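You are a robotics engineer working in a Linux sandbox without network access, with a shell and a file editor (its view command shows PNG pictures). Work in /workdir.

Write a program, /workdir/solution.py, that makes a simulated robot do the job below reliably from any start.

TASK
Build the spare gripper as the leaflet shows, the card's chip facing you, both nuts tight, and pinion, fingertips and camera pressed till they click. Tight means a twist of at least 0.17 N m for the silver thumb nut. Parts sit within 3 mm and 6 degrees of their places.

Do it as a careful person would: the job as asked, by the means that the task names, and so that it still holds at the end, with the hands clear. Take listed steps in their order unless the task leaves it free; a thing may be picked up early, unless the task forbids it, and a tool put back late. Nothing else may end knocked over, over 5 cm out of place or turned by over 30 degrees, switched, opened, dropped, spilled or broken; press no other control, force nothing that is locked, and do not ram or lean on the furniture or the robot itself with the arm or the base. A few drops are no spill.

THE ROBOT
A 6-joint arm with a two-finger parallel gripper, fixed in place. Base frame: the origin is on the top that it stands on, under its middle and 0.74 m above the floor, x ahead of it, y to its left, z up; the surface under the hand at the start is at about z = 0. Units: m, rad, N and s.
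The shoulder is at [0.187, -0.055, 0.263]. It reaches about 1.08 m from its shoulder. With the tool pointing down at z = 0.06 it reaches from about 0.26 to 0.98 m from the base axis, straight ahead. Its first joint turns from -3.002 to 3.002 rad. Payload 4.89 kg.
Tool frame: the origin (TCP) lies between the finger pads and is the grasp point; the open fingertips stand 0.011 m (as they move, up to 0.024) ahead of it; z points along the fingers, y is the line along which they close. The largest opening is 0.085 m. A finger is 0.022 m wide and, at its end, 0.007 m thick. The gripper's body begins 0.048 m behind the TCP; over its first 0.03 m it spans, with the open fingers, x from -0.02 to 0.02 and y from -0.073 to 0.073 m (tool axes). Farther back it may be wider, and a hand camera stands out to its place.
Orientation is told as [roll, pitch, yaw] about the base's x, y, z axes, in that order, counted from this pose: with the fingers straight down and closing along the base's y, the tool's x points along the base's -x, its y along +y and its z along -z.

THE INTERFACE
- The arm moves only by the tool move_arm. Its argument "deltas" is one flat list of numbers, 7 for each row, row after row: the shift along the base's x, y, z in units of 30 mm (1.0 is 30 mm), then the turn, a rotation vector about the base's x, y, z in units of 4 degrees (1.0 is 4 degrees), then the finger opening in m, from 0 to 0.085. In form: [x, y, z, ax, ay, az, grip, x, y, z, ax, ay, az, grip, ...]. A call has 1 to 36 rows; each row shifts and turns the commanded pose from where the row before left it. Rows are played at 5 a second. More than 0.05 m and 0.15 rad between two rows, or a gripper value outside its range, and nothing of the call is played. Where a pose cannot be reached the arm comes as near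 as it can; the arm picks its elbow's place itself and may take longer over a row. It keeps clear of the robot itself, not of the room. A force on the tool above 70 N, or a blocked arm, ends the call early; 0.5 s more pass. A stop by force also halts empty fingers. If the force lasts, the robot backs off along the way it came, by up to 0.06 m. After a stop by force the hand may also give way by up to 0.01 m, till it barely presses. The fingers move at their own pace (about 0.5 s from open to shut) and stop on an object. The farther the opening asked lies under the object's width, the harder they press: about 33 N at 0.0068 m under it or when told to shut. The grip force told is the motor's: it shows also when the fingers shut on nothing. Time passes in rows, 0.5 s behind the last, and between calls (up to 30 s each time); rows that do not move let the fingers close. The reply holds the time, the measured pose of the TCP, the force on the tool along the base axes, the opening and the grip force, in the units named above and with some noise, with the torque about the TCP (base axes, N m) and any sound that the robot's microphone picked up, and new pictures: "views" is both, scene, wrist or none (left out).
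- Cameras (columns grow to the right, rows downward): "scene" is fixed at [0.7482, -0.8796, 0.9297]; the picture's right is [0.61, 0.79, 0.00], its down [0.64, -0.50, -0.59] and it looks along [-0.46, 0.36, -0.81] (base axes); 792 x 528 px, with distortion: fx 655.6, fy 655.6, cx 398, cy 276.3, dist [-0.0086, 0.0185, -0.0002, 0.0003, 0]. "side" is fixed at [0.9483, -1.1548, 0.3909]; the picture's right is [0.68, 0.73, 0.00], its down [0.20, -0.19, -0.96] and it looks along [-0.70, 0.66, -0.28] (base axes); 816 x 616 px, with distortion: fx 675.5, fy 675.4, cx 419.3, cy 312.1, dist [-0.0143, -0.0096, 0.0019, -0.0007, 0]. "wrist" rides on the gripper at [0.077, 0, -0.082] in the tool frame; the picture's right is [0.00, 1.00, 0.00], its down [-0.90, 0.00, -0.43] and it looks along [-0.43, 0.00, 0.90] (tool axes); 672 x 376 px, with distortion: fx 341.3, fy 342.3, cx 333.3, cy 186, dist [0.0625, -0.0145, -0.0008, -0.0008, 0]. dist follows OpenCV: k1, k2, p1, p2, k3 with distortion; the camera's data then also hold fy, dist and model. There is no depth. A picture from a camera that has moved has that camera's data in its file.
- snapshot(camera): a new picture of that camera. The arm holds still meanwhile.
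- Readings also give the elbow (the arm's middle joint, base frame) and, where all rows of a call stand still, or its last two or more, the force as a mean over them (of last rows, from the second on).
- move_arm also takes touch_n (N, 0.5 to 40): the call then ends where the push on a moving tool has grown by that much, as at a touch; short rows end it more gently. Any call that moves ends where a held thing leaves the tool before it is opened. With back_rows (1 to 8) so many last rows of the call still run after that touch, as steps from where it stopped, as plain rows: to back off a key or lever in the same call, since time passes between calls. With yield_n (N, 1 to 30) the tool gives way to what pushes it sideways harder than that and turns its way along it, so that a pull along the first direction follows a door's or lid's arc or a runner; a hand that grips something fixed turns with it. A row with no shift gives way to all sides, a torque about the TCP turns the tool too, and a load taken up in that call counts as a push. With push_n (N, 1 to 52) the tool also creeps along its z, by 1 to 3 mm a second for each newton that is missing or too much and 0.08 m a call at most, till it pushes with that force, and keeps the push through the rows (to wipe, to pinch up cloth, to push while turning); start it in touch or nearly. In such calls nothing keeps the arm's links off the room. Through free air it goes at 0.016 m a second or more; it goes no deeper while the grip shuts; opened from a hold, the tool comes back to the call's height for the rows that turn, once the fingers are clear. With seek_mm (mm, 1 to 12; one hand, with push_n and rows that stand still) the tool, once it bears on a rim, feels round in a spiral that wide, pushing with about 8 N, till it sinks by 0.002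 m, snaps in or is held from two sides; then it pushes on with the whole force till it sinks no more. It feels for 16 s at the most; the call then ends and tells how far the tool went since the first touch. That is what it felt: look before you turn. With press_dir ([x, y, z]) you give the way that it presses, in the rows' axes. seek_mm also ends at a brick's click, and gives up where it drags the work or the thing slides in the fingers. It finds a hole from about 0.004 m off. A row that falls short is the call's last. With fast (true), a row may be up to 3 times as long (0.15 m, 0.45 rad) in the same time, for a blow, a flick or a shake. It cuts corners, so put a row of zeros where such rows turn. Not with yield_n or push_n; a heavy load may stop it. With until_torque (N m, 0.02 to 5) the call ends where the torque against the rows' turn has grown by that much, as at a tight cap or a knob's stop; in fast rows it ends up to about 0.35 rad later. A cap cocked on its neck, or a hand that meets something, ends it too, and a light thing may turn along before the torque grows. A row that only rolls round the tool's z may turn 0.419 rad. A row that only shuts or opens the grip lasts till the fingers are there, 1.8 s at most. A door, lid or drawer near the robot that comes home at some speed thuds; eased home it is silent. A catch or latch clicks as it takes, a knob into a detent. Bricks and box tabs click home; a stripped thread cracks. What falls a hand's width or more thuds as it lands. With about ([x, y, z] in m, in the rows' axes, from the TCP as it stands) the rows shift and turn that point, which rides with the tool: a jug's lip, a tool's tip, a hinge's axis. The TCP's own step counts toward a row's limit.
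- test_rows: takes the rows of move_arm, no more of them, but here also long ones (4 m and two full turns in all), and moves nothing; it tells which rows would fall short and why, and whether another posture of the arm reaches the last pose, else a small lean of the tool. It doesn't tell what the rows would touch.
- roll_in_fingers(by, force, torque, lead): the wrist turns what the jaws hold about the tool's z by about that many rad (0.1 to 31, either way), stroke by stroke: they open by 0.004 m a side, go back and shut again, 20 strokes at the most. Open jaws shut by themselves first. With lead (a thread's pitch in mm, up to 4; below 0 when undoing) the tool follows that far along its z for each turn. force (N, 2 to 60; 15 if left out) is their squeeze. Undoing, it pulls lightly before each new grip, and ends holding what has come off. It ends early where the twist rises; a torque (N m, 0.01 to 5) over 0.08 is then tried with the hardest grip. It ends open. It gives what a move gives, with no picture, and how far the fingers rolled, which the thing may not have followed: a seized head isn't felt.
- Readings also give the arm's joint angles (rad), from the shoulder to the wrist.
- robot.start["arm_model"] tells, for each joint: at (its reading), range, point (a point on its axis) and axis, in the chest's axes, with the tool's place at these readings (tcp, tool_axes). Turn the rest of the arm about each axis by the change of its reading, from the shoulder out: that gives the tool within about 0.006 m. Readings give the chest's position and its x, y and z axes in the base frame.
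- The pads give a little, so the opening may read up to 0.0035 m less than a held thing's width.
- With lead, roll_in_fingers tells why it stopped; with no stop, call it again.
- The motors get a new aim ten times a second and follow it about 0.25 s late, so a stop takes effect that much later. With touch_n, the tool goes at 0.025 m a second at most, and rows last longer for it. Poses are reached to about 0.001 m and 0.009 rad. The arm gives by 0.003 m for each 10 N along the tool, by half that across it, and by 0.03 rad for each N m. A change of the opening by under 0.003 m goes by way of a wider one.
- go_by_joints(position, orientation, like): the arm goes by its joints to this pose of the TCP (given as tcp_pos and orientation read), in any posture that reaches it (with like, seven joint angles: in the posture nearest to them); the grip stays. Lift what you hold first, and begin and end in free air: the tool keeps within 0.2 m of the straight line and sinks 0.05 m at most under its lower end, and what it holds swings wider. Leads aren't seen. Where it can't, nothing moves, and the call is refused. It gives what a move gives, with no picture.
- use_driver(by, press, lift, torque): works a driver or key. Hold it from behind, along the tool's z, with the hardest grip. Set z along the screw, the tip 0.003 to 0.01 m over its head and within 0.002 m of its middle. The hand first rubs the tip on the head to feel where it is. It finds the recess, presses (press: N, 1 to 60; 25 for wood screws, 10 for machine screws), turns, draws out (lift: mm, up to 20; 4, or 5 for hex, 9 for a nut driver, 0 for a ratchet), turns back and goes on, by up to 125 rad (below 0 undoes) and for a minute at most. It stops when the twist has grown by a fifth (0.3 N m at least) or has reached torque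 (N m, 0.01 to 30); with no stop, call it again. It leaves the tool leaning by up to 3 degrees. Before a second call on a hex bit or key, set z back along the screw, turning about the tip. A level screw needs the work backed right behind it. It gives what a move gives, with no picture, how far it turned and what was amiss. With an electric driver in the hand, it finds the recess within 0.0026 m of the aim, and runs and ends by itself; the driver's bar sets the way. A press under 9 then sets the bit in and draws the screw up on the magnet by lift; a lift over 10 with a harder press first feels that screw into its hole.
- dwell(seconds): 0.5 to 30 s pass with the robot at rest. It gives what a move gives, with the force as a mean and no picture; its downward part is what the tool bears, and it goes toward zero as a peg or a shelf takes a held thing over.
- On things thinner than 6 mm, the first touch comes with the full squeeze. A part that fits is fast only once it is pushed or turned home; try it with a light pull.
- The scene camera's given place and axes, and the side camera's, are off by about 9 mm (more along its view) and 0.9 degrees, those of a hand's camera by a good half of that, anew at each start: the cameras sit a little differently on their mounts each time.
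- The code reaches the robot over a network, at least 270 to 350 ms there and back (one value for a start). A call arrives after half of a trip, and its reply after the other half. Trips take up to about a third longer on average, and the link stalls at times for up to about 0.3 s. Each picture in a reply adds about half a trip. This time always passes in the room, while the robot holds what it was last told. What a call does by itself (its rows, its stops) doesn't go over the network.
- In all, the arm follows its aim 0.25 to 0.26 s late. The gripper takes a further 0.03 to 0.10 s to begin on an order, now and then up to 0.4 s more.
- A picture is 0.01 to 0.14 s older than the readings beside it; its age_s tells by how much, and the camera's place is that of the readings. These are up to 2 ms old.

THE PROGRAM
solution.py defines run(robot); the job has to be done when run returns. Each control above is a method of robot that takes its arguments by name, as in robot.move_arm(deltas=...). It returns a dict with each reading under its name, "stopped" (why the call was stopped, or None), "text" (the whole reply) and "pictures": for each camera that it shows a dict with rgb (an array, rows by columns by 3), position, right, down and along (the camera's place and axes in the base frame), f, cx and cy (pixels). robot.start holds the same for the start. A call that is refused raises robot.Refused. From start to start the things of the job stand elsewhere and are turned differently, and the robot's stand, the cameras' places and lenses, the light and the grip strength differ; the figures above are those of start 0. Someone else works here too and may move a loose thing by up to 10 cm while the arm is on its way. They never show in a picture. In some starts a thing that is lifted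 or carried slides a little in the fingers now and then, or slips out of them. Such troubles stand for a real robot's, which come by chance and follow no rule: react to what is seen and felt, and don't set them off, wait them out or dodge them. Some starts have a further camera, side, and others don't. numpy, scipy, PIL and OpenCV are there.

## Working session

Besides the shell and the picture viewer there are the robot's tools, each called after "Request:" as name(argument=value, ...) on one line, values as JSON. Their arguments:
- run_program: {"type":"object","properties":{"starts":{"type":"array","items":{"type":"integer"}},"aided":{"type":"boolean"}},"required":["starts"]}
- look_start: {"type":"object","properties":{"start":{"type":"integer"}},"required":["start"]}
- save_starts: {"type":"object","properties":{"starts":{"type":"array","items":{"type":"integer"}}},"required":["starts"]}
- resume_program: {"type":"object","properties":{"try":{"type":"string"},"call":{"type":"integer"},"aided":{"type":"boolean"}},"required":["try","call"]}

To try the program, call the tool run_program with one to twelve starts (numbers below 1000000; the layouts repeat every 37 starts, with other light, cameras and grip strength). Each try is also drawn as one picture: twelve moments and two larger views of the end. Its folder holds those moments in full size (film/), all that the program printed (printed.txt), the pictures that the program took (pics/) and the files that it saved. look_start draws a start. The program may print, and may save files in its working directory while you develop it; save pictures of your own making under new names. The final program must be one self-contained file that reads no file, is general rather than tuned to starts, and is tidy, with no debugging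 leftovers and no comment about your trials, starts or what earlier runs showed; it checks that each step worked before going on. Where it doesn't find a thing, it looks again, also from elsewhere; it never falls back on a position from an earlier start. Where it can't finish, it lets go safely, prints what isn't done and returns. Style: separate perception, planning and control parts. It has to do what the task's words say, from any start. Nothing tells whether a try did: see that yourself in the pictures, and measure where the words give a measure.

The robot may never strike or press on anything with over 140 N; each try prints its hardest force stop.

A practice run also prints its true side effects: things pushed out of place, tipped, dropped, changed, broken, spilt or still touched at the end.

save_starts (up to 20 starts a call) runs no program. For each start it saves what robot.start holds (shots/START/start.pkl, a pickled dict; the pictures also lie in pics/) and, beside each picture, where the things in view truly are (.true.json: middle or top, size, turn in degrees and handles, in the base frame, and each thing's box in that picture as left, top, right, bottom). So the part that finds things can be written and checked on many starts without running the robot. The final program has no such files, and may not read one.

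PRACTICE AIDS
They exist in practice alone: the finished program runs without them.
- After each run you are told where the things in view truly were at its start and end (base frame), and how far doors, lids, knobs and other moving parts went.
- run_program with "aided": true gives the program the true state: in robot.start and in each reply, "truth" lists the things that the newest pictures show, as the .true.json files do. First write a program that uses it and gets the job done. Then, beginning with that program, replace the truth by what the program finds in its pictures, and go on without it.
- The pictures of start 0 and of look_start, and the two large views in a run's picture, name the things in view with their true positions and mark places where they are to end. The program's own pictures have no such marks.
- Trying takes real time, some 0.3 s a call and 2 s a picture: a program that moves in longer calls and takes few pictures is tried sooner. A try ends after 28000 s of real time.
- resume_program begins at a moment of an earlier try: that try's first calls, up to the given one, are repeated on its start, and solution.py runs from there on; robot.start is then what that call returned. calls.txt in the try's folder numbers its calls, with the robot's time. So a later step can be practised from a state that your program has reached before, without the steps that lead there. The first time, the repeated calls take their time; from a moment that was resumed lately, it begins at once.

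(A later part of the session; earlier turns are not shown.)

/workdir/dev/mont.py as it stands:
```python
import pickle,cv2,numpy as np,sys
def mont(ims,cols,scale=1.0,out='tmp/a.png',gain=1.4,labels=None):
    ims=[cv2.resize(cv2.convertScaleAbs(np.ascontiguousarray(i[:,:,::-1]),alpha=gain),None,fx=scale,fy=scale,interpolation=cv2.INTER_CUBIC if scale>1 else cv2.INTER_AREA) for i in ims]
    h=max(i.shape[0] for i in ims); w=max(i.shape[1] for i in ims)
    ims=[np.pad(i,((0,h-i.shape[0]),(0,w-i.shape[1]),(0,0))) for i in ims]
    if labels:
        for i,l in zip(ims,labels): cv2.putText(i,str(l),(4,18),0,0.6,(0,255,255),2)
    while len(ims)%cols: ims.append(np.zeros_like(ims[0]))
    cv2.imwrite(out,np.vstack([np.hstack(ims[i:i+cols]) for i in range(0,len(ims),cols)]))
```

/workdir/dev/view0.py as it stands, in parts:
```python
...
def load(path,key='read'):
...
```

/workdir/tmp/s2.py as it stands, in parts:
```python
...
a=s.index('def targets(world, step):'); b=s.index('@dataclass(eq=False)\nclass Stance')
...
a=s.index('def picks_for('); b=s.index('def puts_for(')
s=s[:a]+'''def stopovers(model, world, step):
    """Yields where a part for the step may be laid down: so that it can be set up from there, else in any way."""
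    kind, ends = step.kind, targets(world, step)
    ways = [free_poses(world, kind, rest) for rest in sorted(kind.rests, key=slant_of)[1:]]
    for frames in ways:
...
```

```bash
cd /workdir && cat > dev/astray.py <<'E'
import cv2, json, glob, sys, numpy as np
tiles=[]
for r in sys.argv[2:]:
    pics=sorted(glob.glob(r+'/pics/*_wrist.png'))
    js=[json.load(open(p[:-4]+'.json')) for p in pics]
    hits=[i for i,j in enumerate(js) if i>14 and j['along'][2]<-0.97 and abs(j['position'][2]-0.3)<0.012]
    print(r,[(pics[i][-13:-10],np.round(js[i]['position'][:2],2).tolist()) for i in hits])
    for i in hits:
        pair=[cv2.resize(cv2.imread(pics[k]),(336,188),interpolation=cv2.INTER_AREA) for k in (i-1,i)]
        t=np.hstack(pair); cv2.putText(t,r.split('_')[-1]+' '+pics[i-1][-13:-10],(4,16),0,0.55,(0,255,255),2); tiles.append(t)
while len(tiles)%2: tiles.append(np.zeros_like(tiles[0]))
cv2.imwrite(sys.argv[1],np.vstack([np.hstack(tiles[i:i+2]) for i in range(0,len(tiles),2)]))
E
python3 dev/astray.py tmp/astray.png runs/037_start{91,103,112,113,116} runs/038_start*
python3 - <<'E'
import cv2, json, glob, numpy as np
best=[]
for p in sorted(glob.glob('/workdir/runs/00[3-8]_start*/pics/*_wrist.json')):
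    j=json.load(open(p))
    if j['along'][0]<-0.3 and j['position'][0]<0.25: best.append((p,np.round(j['position'],2).tolist(),np.round(j['along'],2).tolist()))
for b in best[:30]: print(b)
E
ls tmp/*.png | head -50 | tr '\n' ' '
```

```text
runs/037_start91 [('253', [0.24, -0.7]), ('417', [0.15, -0.19])]
runs/037_start103 [('555', [0.31, -0.49])]
runs/037_start112 [('081', [0.42, -0.75]), ('522', [0.21, -0.1]), ('541', [0.29, -0.49])]
runs/037_start113 [('560', [0.43, -0.45]), ('586', [0.43, -0.45])]
runs/037_start116 [('337', [0.3, -0.21]), ('410', [0.43, -0.31]), ('605', [0.25, -0.08]), ('625', [0.32, -0.45])]
runs/038_start119 []
runs/038_start121 [('132', [0.41, -0.87])]
runs/038_start123 [('207', [0.42, -0.16])]
runs/038_start126 [('544', [0.32, -0.15])]
runs/038_start129 [('400', [0.16, -0.21])]
runs/038_start133 [('179', [0.45, -0.75]), ('392', [0.16, -0.21]), ('394', [0.17, -0.22]), ('395', [0.16, -0.21]), ('396', [0.16, -0.21]), ('398', [0.16, -0.21])]
tmp/a.png tmp/a1.png tmp/astray.png tmp/b.png tmp/c.png tmp/ends.png tmp/g0.png tmp/g1.png tmp/g2.png tmp/g3.png tmp/v88.png 
```

View /workdir/tmp/astray.png

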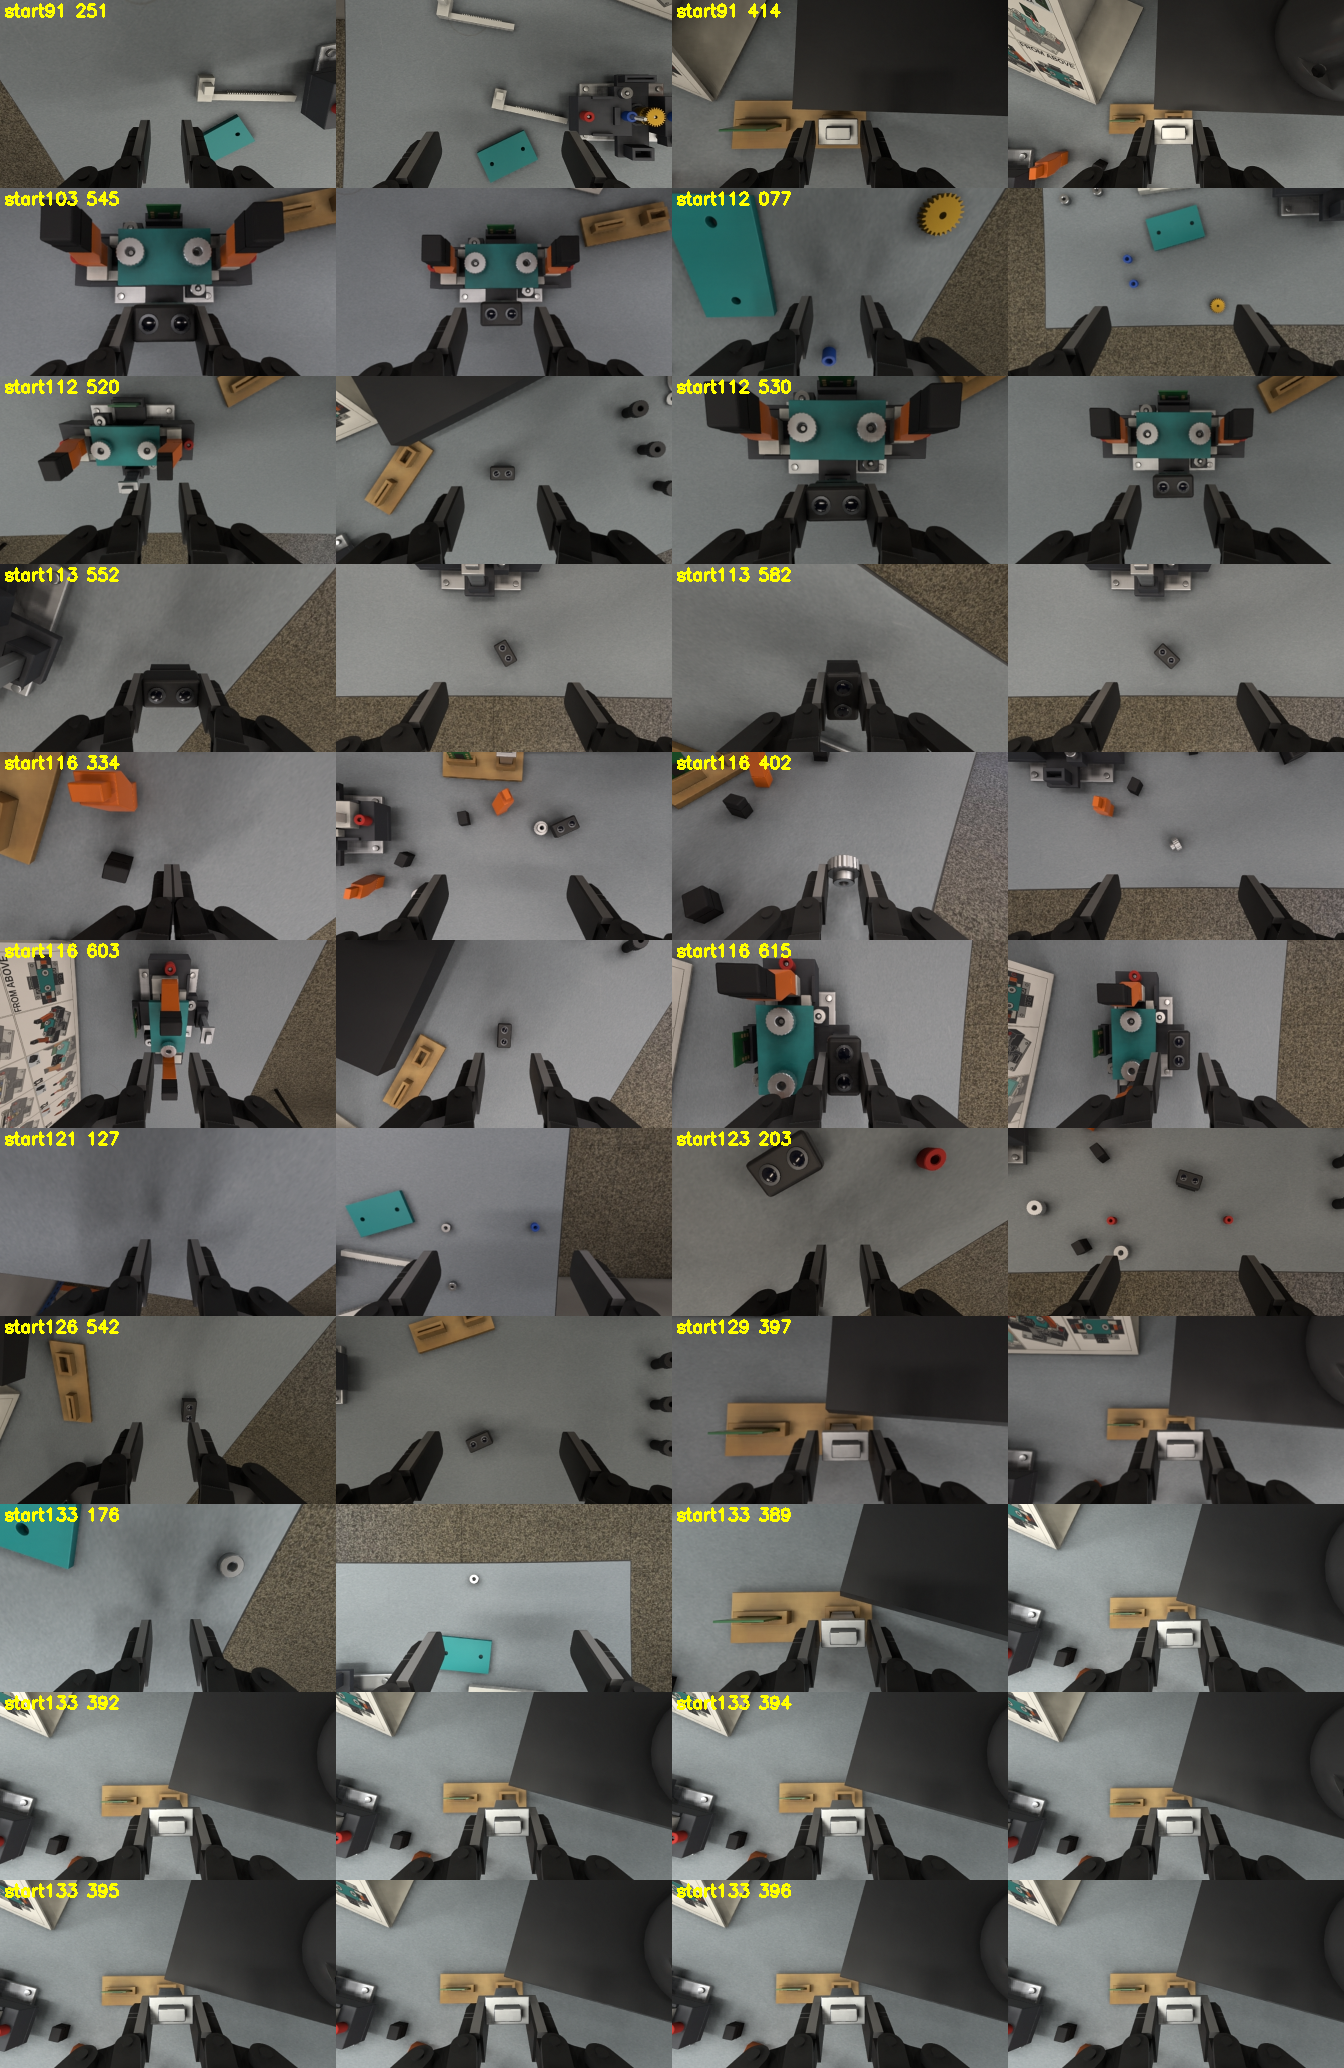

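```bash
cd /workdir && python3 - <<'E'
import cv2, json, glob, numpy as np
def sheet(pics,out,cols=4):
    tiles=[]
    for p in pics:
        t=cv2.resize(cv2.imread(p),(336,188),interpolation=cv2.INTER_AREA)
        cv2.putText(t,p.split('/')[1].split('_')[-1]+' '+p[-13:-10],(4,16),0,0.55,(0,255,255),2); tiles.append(t)
    while len(tiles)%cols: tiles.append(np.zeros_like(tiles[0]))
    cv2.imwrite(out,np.vstack([np.hstack(tiles[i:i+cols]) for i in range(0,len(tiles),cols)]))
pics=[p for p in sorted(glob.glob('runs/037_start113/pics/*_wrist.png')) if 515<=int(p[-13:-10])<=634]
print(len(pics)); sheet(pics,'tmp/a.png')
cands=[]
for r in sorted(glob.glob('runs/03[78]_start*')):
    for p in sorted(glob.glob(r+'/pics/*_wrist.png')):
        g=cv2.imread(p,0).astype(np.float32)
        if r.endswith('88') and p[-13:-10]=='055': ref=g[215:376,230:440]
for r in sorted(glob.glob('runs/03[78]_start*')):
    for p in sorted(glob.glob(r+'/pics/*_wrist.png')):
        g=cv2.imread(p,0).astype(np.float32)
        s=cv2.matchTemplate(g[205:330,270:400],ref[15:95,70:120].copy(),cv2.TM_CCOEFF_NORMED).max()
        cands.append((s,p))
cands.sort(reverse=True)
print([(round(float(s),2),p[9:17],p[-13:-10]) for s,p in cands[:12]])
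sheet([p for s,p in cands[:12]],'tmp/b.png')
E
```

```text
41
[(1.0, 'start88/', '055'), (0.88, 'start116', '334'), (0.71, 'start103', '287'), (0.7, 'start121', '293'), (0.69, 'start129', '481'), (0.68, 'start129', '482'), (0.67, 'start91/', '304'), (0.66, 'start119', '211'), (0.65, 'start116', '547'), (0.65, 'start112', '280'), (0.65, 'start129', '478'), (0.65, 'start123', '272')]
```

View /workdir/tmp/a.png

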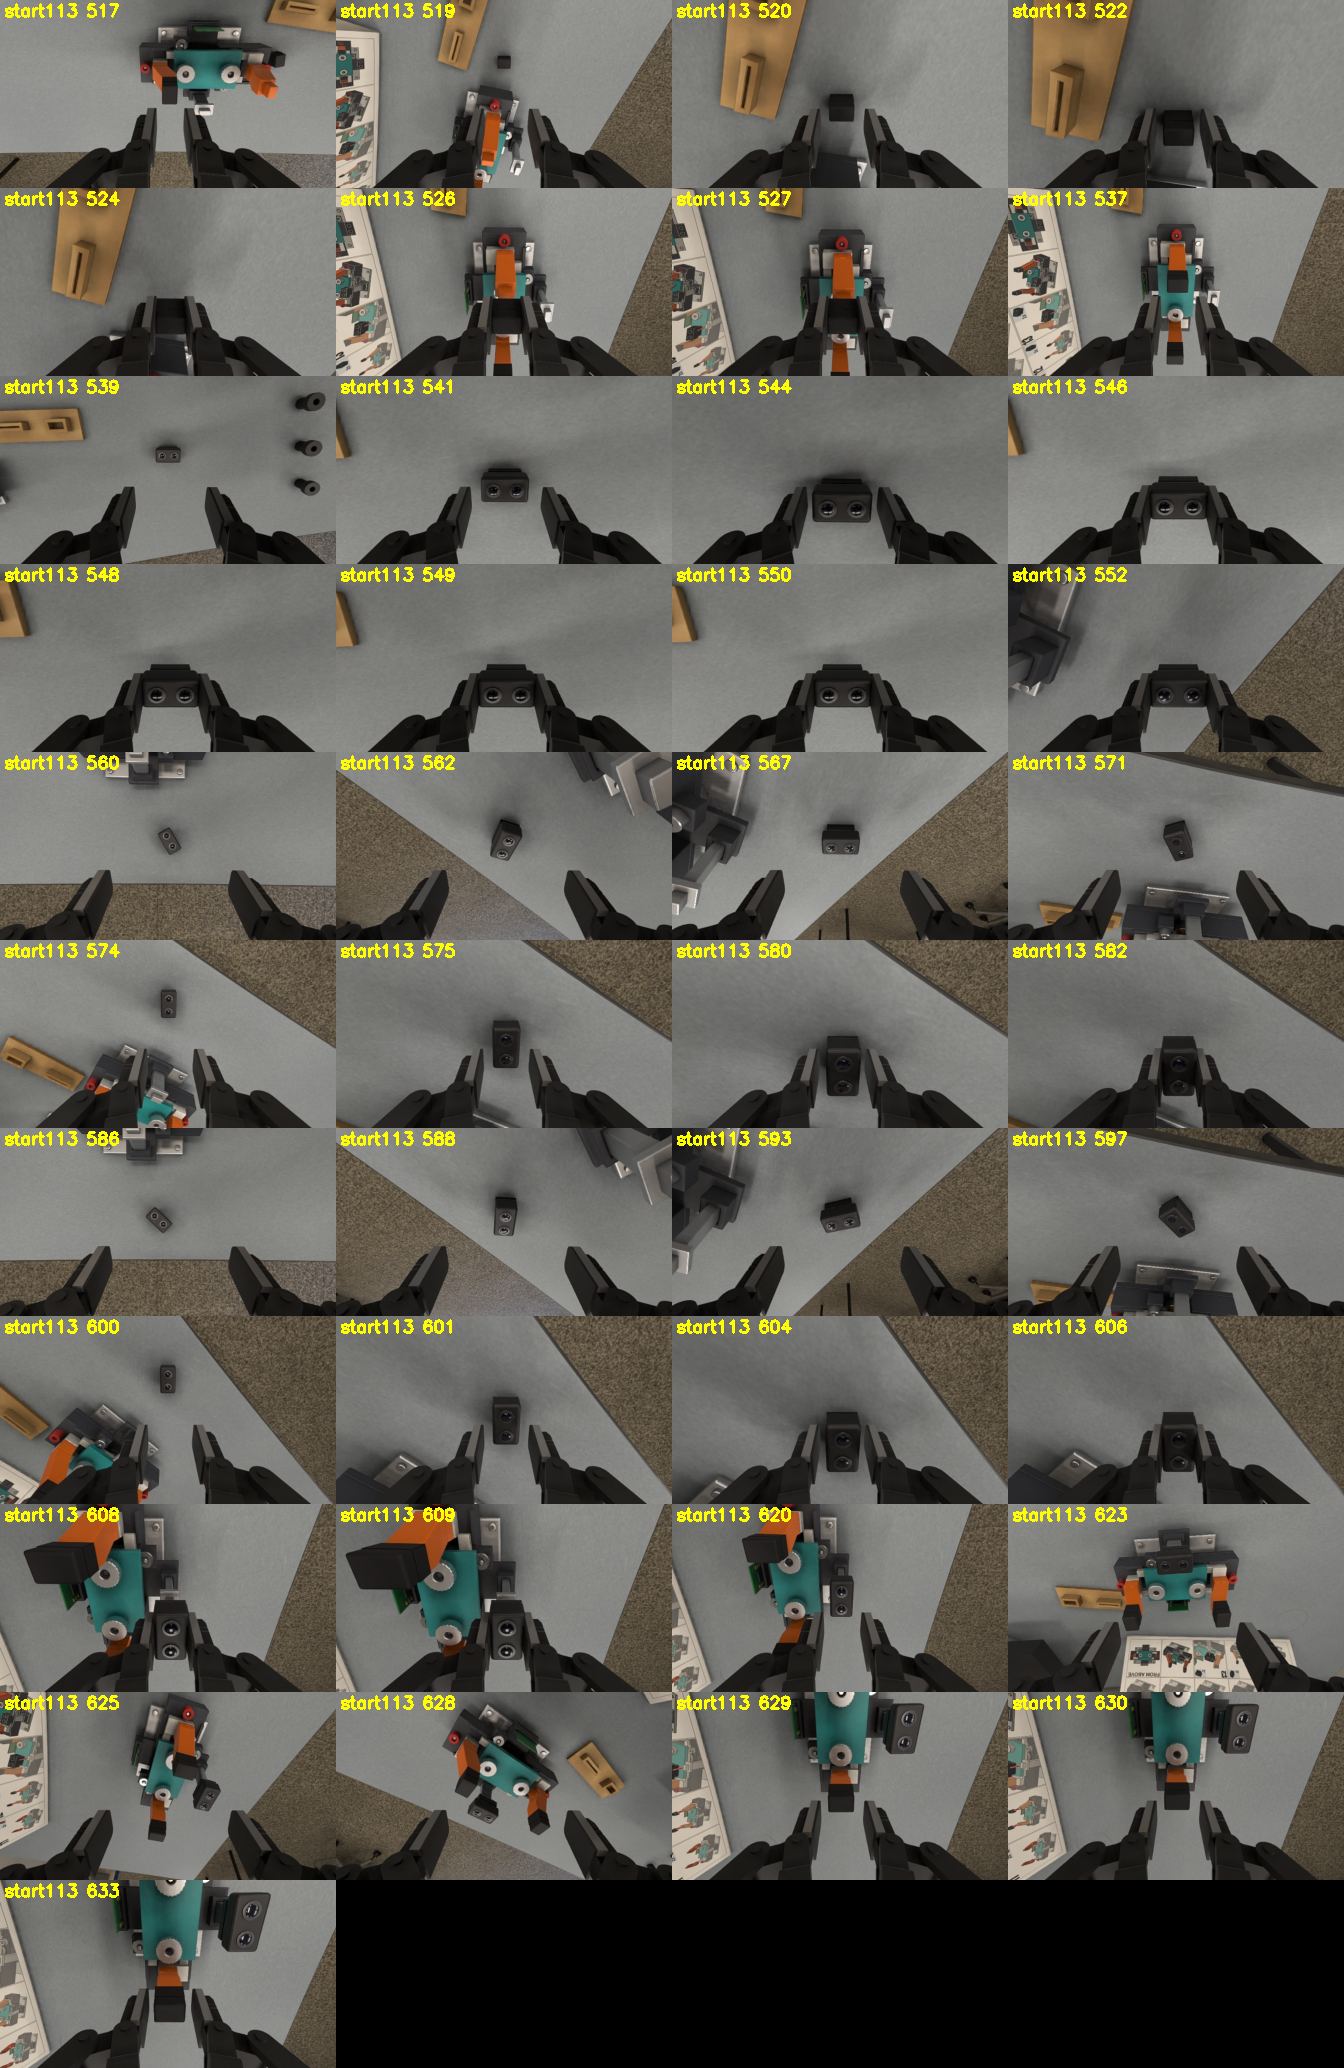

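View /workdir/tmp/b.png

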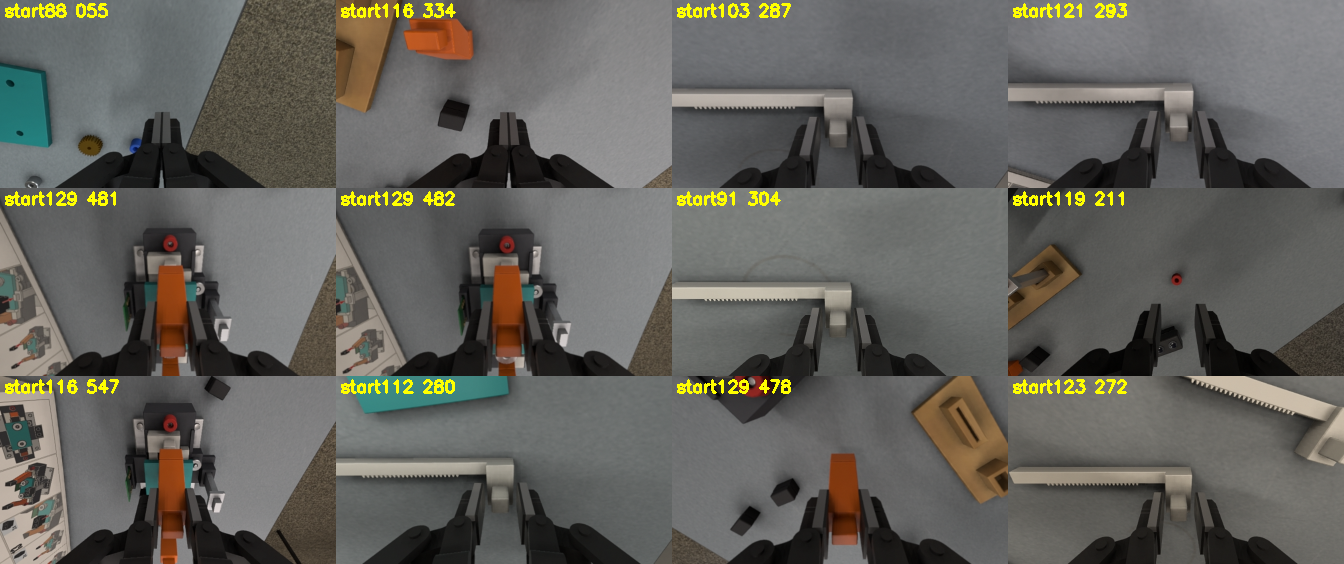

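```bash
cd /workdir && cat tmp/leaf.py | head -20; ls runs/00[3-8]*/ | head -60 | tr '\n' ' '; python3 - <<'E'
import json, glob, numpy as np
out=[]
for p in glob.glob('/workdir/runs/*/pics/*_wrist.json'):
    j=json.load(open(p))
    if j['along'][0]<-0.55 and j['position'][0]<0.3 and -0.65<j['position'][1]<-0.3: out.append((round(j['position'][0],2),p,np.round(j['position'],2).tolist(),np.round(j['along'],2).tolist()))
for o in sorted(out)[:20]: print(o[1:])
E
```

```text
import sys,pickle,json,glob; sys.path.insert(0,'dev')
import numpy as np,cv2
from mont import mont
ims=[pickle.load(open(f'shots/{s}/start.pkl','rb'))['pictures']['scene']['rgb'] for s in (2,7,9,14,17,21,26,30,33)]
mont(ims,3,0.8,gain=1.2)
runs/003_start4/: pics  runs/004_start0/: calls.txt film.png log.pkl printed.txt solution.py  runs/005_start0/: calls.txt film.png printed.txt solution.py  runs/006_start0/: calls.txt film.png log.pkl printed.txt solution.py  runs/007_start0/: calls.txt film.png printed.txt solution.py  runs/008_start0/: calls.txt film.png printed.txt solution.py ('/workdir/runs/038_start123/pics/451_wrist.json', [0.27, -0.39, 0.15], [-0.67, 0.28, -0.69])
('/workdir/runs/038_start123/pics/441_wrist.json', [0.28, -0.4, 0.19], [-0.68, 0.28, -0.68])
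('/workdir/runs/038_start123/pics/442_wrist.json', [0.28, -0.4, 0.14], [-0.68, 0.28, -0.68])
('/workdir/runs/038_start123/pics/446_wrist.json', [0.28, -0.4, 0.11], [-0.67, 0.28, -0.69])
('/workdir/runs/038_start123/pics/449_wrist.json', [0.28, -0.4, 0.14], [-0.67, 0.28, -0.69])
('/workdir/runs/038_start123/pics/452_wrist.json', [0.28, -0.41, 0.15], [-0.67, 0.28, -0.69])
('/workdir/runs/038_start123/pics/453_wrist.json', [0.28, -0.4, 0.15], [-0.67, 0.28, -0.69])
```

```bash
cd /workdir && python3 - <<'E'
import cv2, json, glob, numpy as np
# the survey picture that looks down on the leaflet, and the look from the front at the end
tiles=[]
for r in ('runs/038_start133','runs/038_start121'):
    for p in sorted(glob.glob(r+'/pics/*_wrist.png'))[:12]:
        j=json.load(open(p[:-4]+'.json'))
        print(p,np.round(j['position'],2),np.round(j['along'],2))
im=cv2.imread('start0/pics/000_side.png'); print(im.shape)
E
```

```text
runs/038_start133/pics/000_wrist.png [ 0.09 -0.53  0.39] [ 0.43 -0.   -0.9 ]
runs/038_start133/pics/002_wrist.png [ 0.37 -0.47  0.48] [-0.  0. -1.]
runs/038_start133/pics/005_wrist.png [ 0.18 -0.56  0.25] [ 0.43 -0.   -0.9 ]
runs/038_start133/pics/008_wrist.png [ 0.18 -0.42  0.25] [ 0.43 -0.   -0.9 ]
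runs/038_start133/pics/011_wrist.png [ 0.23 -0.41  0.25] [ 0.22 -0.37 -0.9 ]
runs/038_start133/pics/014_wrist.png [ 0.32 -0.41  0.25] [-0.21 -0.37 -0.9 ]
runs/038_start133/pics/017_wrist.png [ 0.36 -0.44  0.25] [-0.43 -0.   -0.9 ]
runs/038_start133/pics/020_wrist.png [ 0.32 -0.57  0.25] [-0.22  0.37 -0.9 ]
runs/038_start133/pics/025_wrist.png [ 0.1  -0.52  0.5 ] [ 0.  0. -1.]
runs/038_start133/pics/027_wrist.png [ 0.19 -0.77  0.34] [-0.  0. -1.]
runs/038_start133/pics/032_wrist.png [ 0.25 -0.82  0.31] [ 0.43 -0.   -0.9 ]
runs/038_start133/pics/035_wrist.png [ 0.4  -0.6   0.34] [-0. -0. -1.]
runs/038_start121/pics/000_wrist.png [0.68 0.11 0.3 ] [ 0.43  0.   -0.9 ]
runs/038_start121/pics/004_wrist.png [ 0.27 -0.5   0.48] [ 0. -0. -1.]
runs/038_start121/pics/006_wrist.png [ 0.17 -0.56  0.25] [ 0.43 -0.   -0.9 ]
runs/038_start121/pics/009_wrist.png [ 0.18 -0.42  0.25] [ 0.43 -0.   -0.9 ]
runs/038_start121/pics/012_wrist.png [ 0.22 -0.41  0.25] [ 0.22 -0.37 -0.9 ]
runs/038_start121/pics/015_wrist.png [ 0.31 -0.41  0.25] [-0.21 -0.37 -0.9 ]
runs/038_start121/pics/018_wrist.png [ 0.36 -0.44  0.25] [-0.43 -0.   -0.9 ]
runs/038_start121/pics/021_wrist.png [ 0.31 -0.57  0.25] [-0.21  0.38 -0.9 ]
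runs/038_start121/pics/026_wrist.png [ 0.1  -0.52  0.5 ] [ 0. -0. -1.]
runs/038_start121/pics/028_wrist.png [ 0.19 -0.77  0.34] [ 0. -0. -1.]
runs/038_start121/pics/033_wrist.png [ 0.25 -0.82  0.31] [ 0.43  0.   -0.91]
runs/038_start121/pics/036_wrist.png [ 0.4  -0.6   0.34] [-0. -0. -1.]
(616, 816, 3)
```

View /workdir/runs/038_start133/film/11_1657s.png

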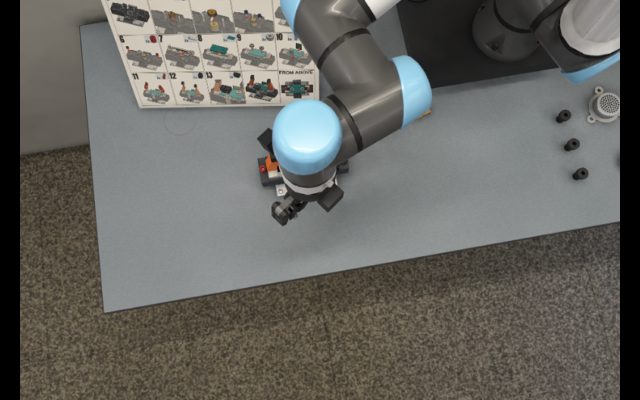

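```bash
cd /workdir && python3 - <<'E'
import cv2, json, glob, numpy as np
best=[]
for p in glob.glob('runs/03[5-8]*/pics/*_wrist.json'):
    j=json.load(open(p)); d=np.array([0.05,-0.45,0.09])-j['position']; z=d@j['along']
    if z<0.08: continue
    u,v=d@j['right']/z,d@j['down']/z
    if abs(u)<0.55 and abs(v)<0.3 and d[0]<-0.08: best.append((z,p))
best.sort()
ims=[]; seen=set()
for z,p in best:
    r=p.split('/')[1]
    if r in seen: continue
    seen.add(r); print(round(z,3),p); ims.append(cv2.imread(p[:-5]+'.png'))
    if len(ims)==4: break
cv2.imwrite('tmp/c.png',np.vstack([np.hstack(ims[:2]),np.hstack(ims[2:4])]))
E
```

```text
Traceback (most recent call last):
  File "<stdin>", line 15, in <module>
ValueError: need at least one array to concatenate
```

View /workdir/tmp/c.png

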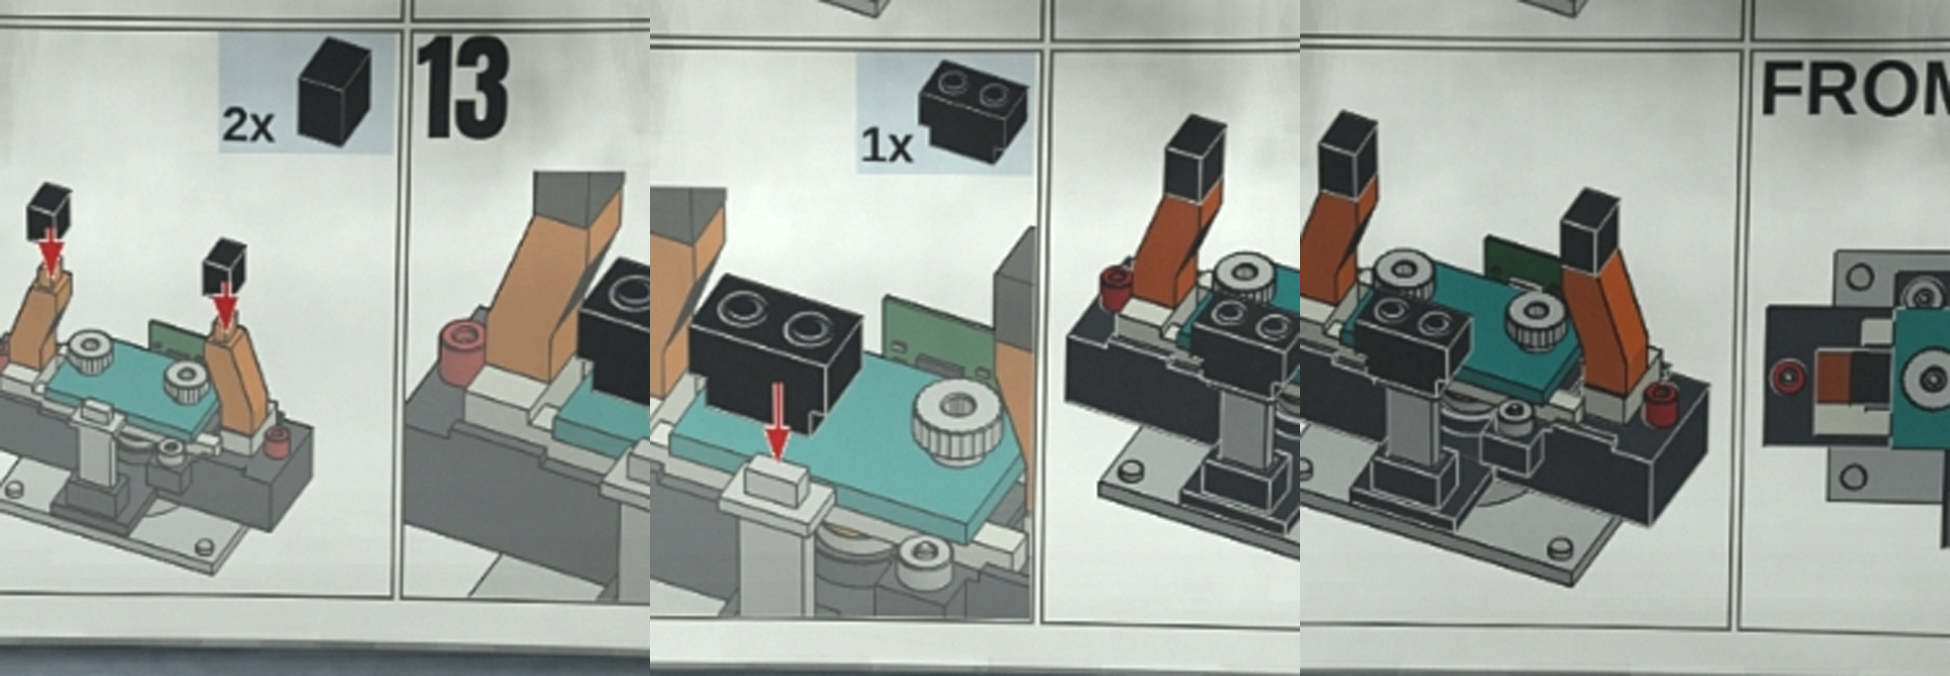

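```bash
cd /workdir && cmp solution.py runs/037_start88/solution.py && cmp solution.py runs/038_start133/solution.py && echo "identical to the tried program"; python3 -m py_compile solution.py && echo compiles; grep -n -i -E "trace|checkpoint|keep\(|# DEV|truth|pickle|open\(|imwrite|trial|earlier run|start [0-9]|todo|debug" solution.py; grep -n "print(" solution.py; sed -n 1,20p solution.py
```

```text
identical to the tried program
compiles
2490:            print("Stopped:", trouble)
2492:    print("Not done: " + ", ".join(undone) if undone else "The gripper is built.")
"""Builds the spare gripper as its leaflet shows.

The file has five parts: geometry, the shapes of the kit, perception, planning and control.
Lengths are in metres and angles in radians, except in the drawings of the shapes (millimetres).
A pose is a 4 x 4 matrix.
"""
import heapq
import itertools
import re
from dataclasses import dataclass, field, replace
from functools import cached_property, lru_cache, partial

import cv2
import numpy as np
from scipy.spatial import ConvexHull
from scipy.spatial.distance import cdist
from scipy.spatial.transform import Rotation

# ======================================================================================
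# Geometry
```

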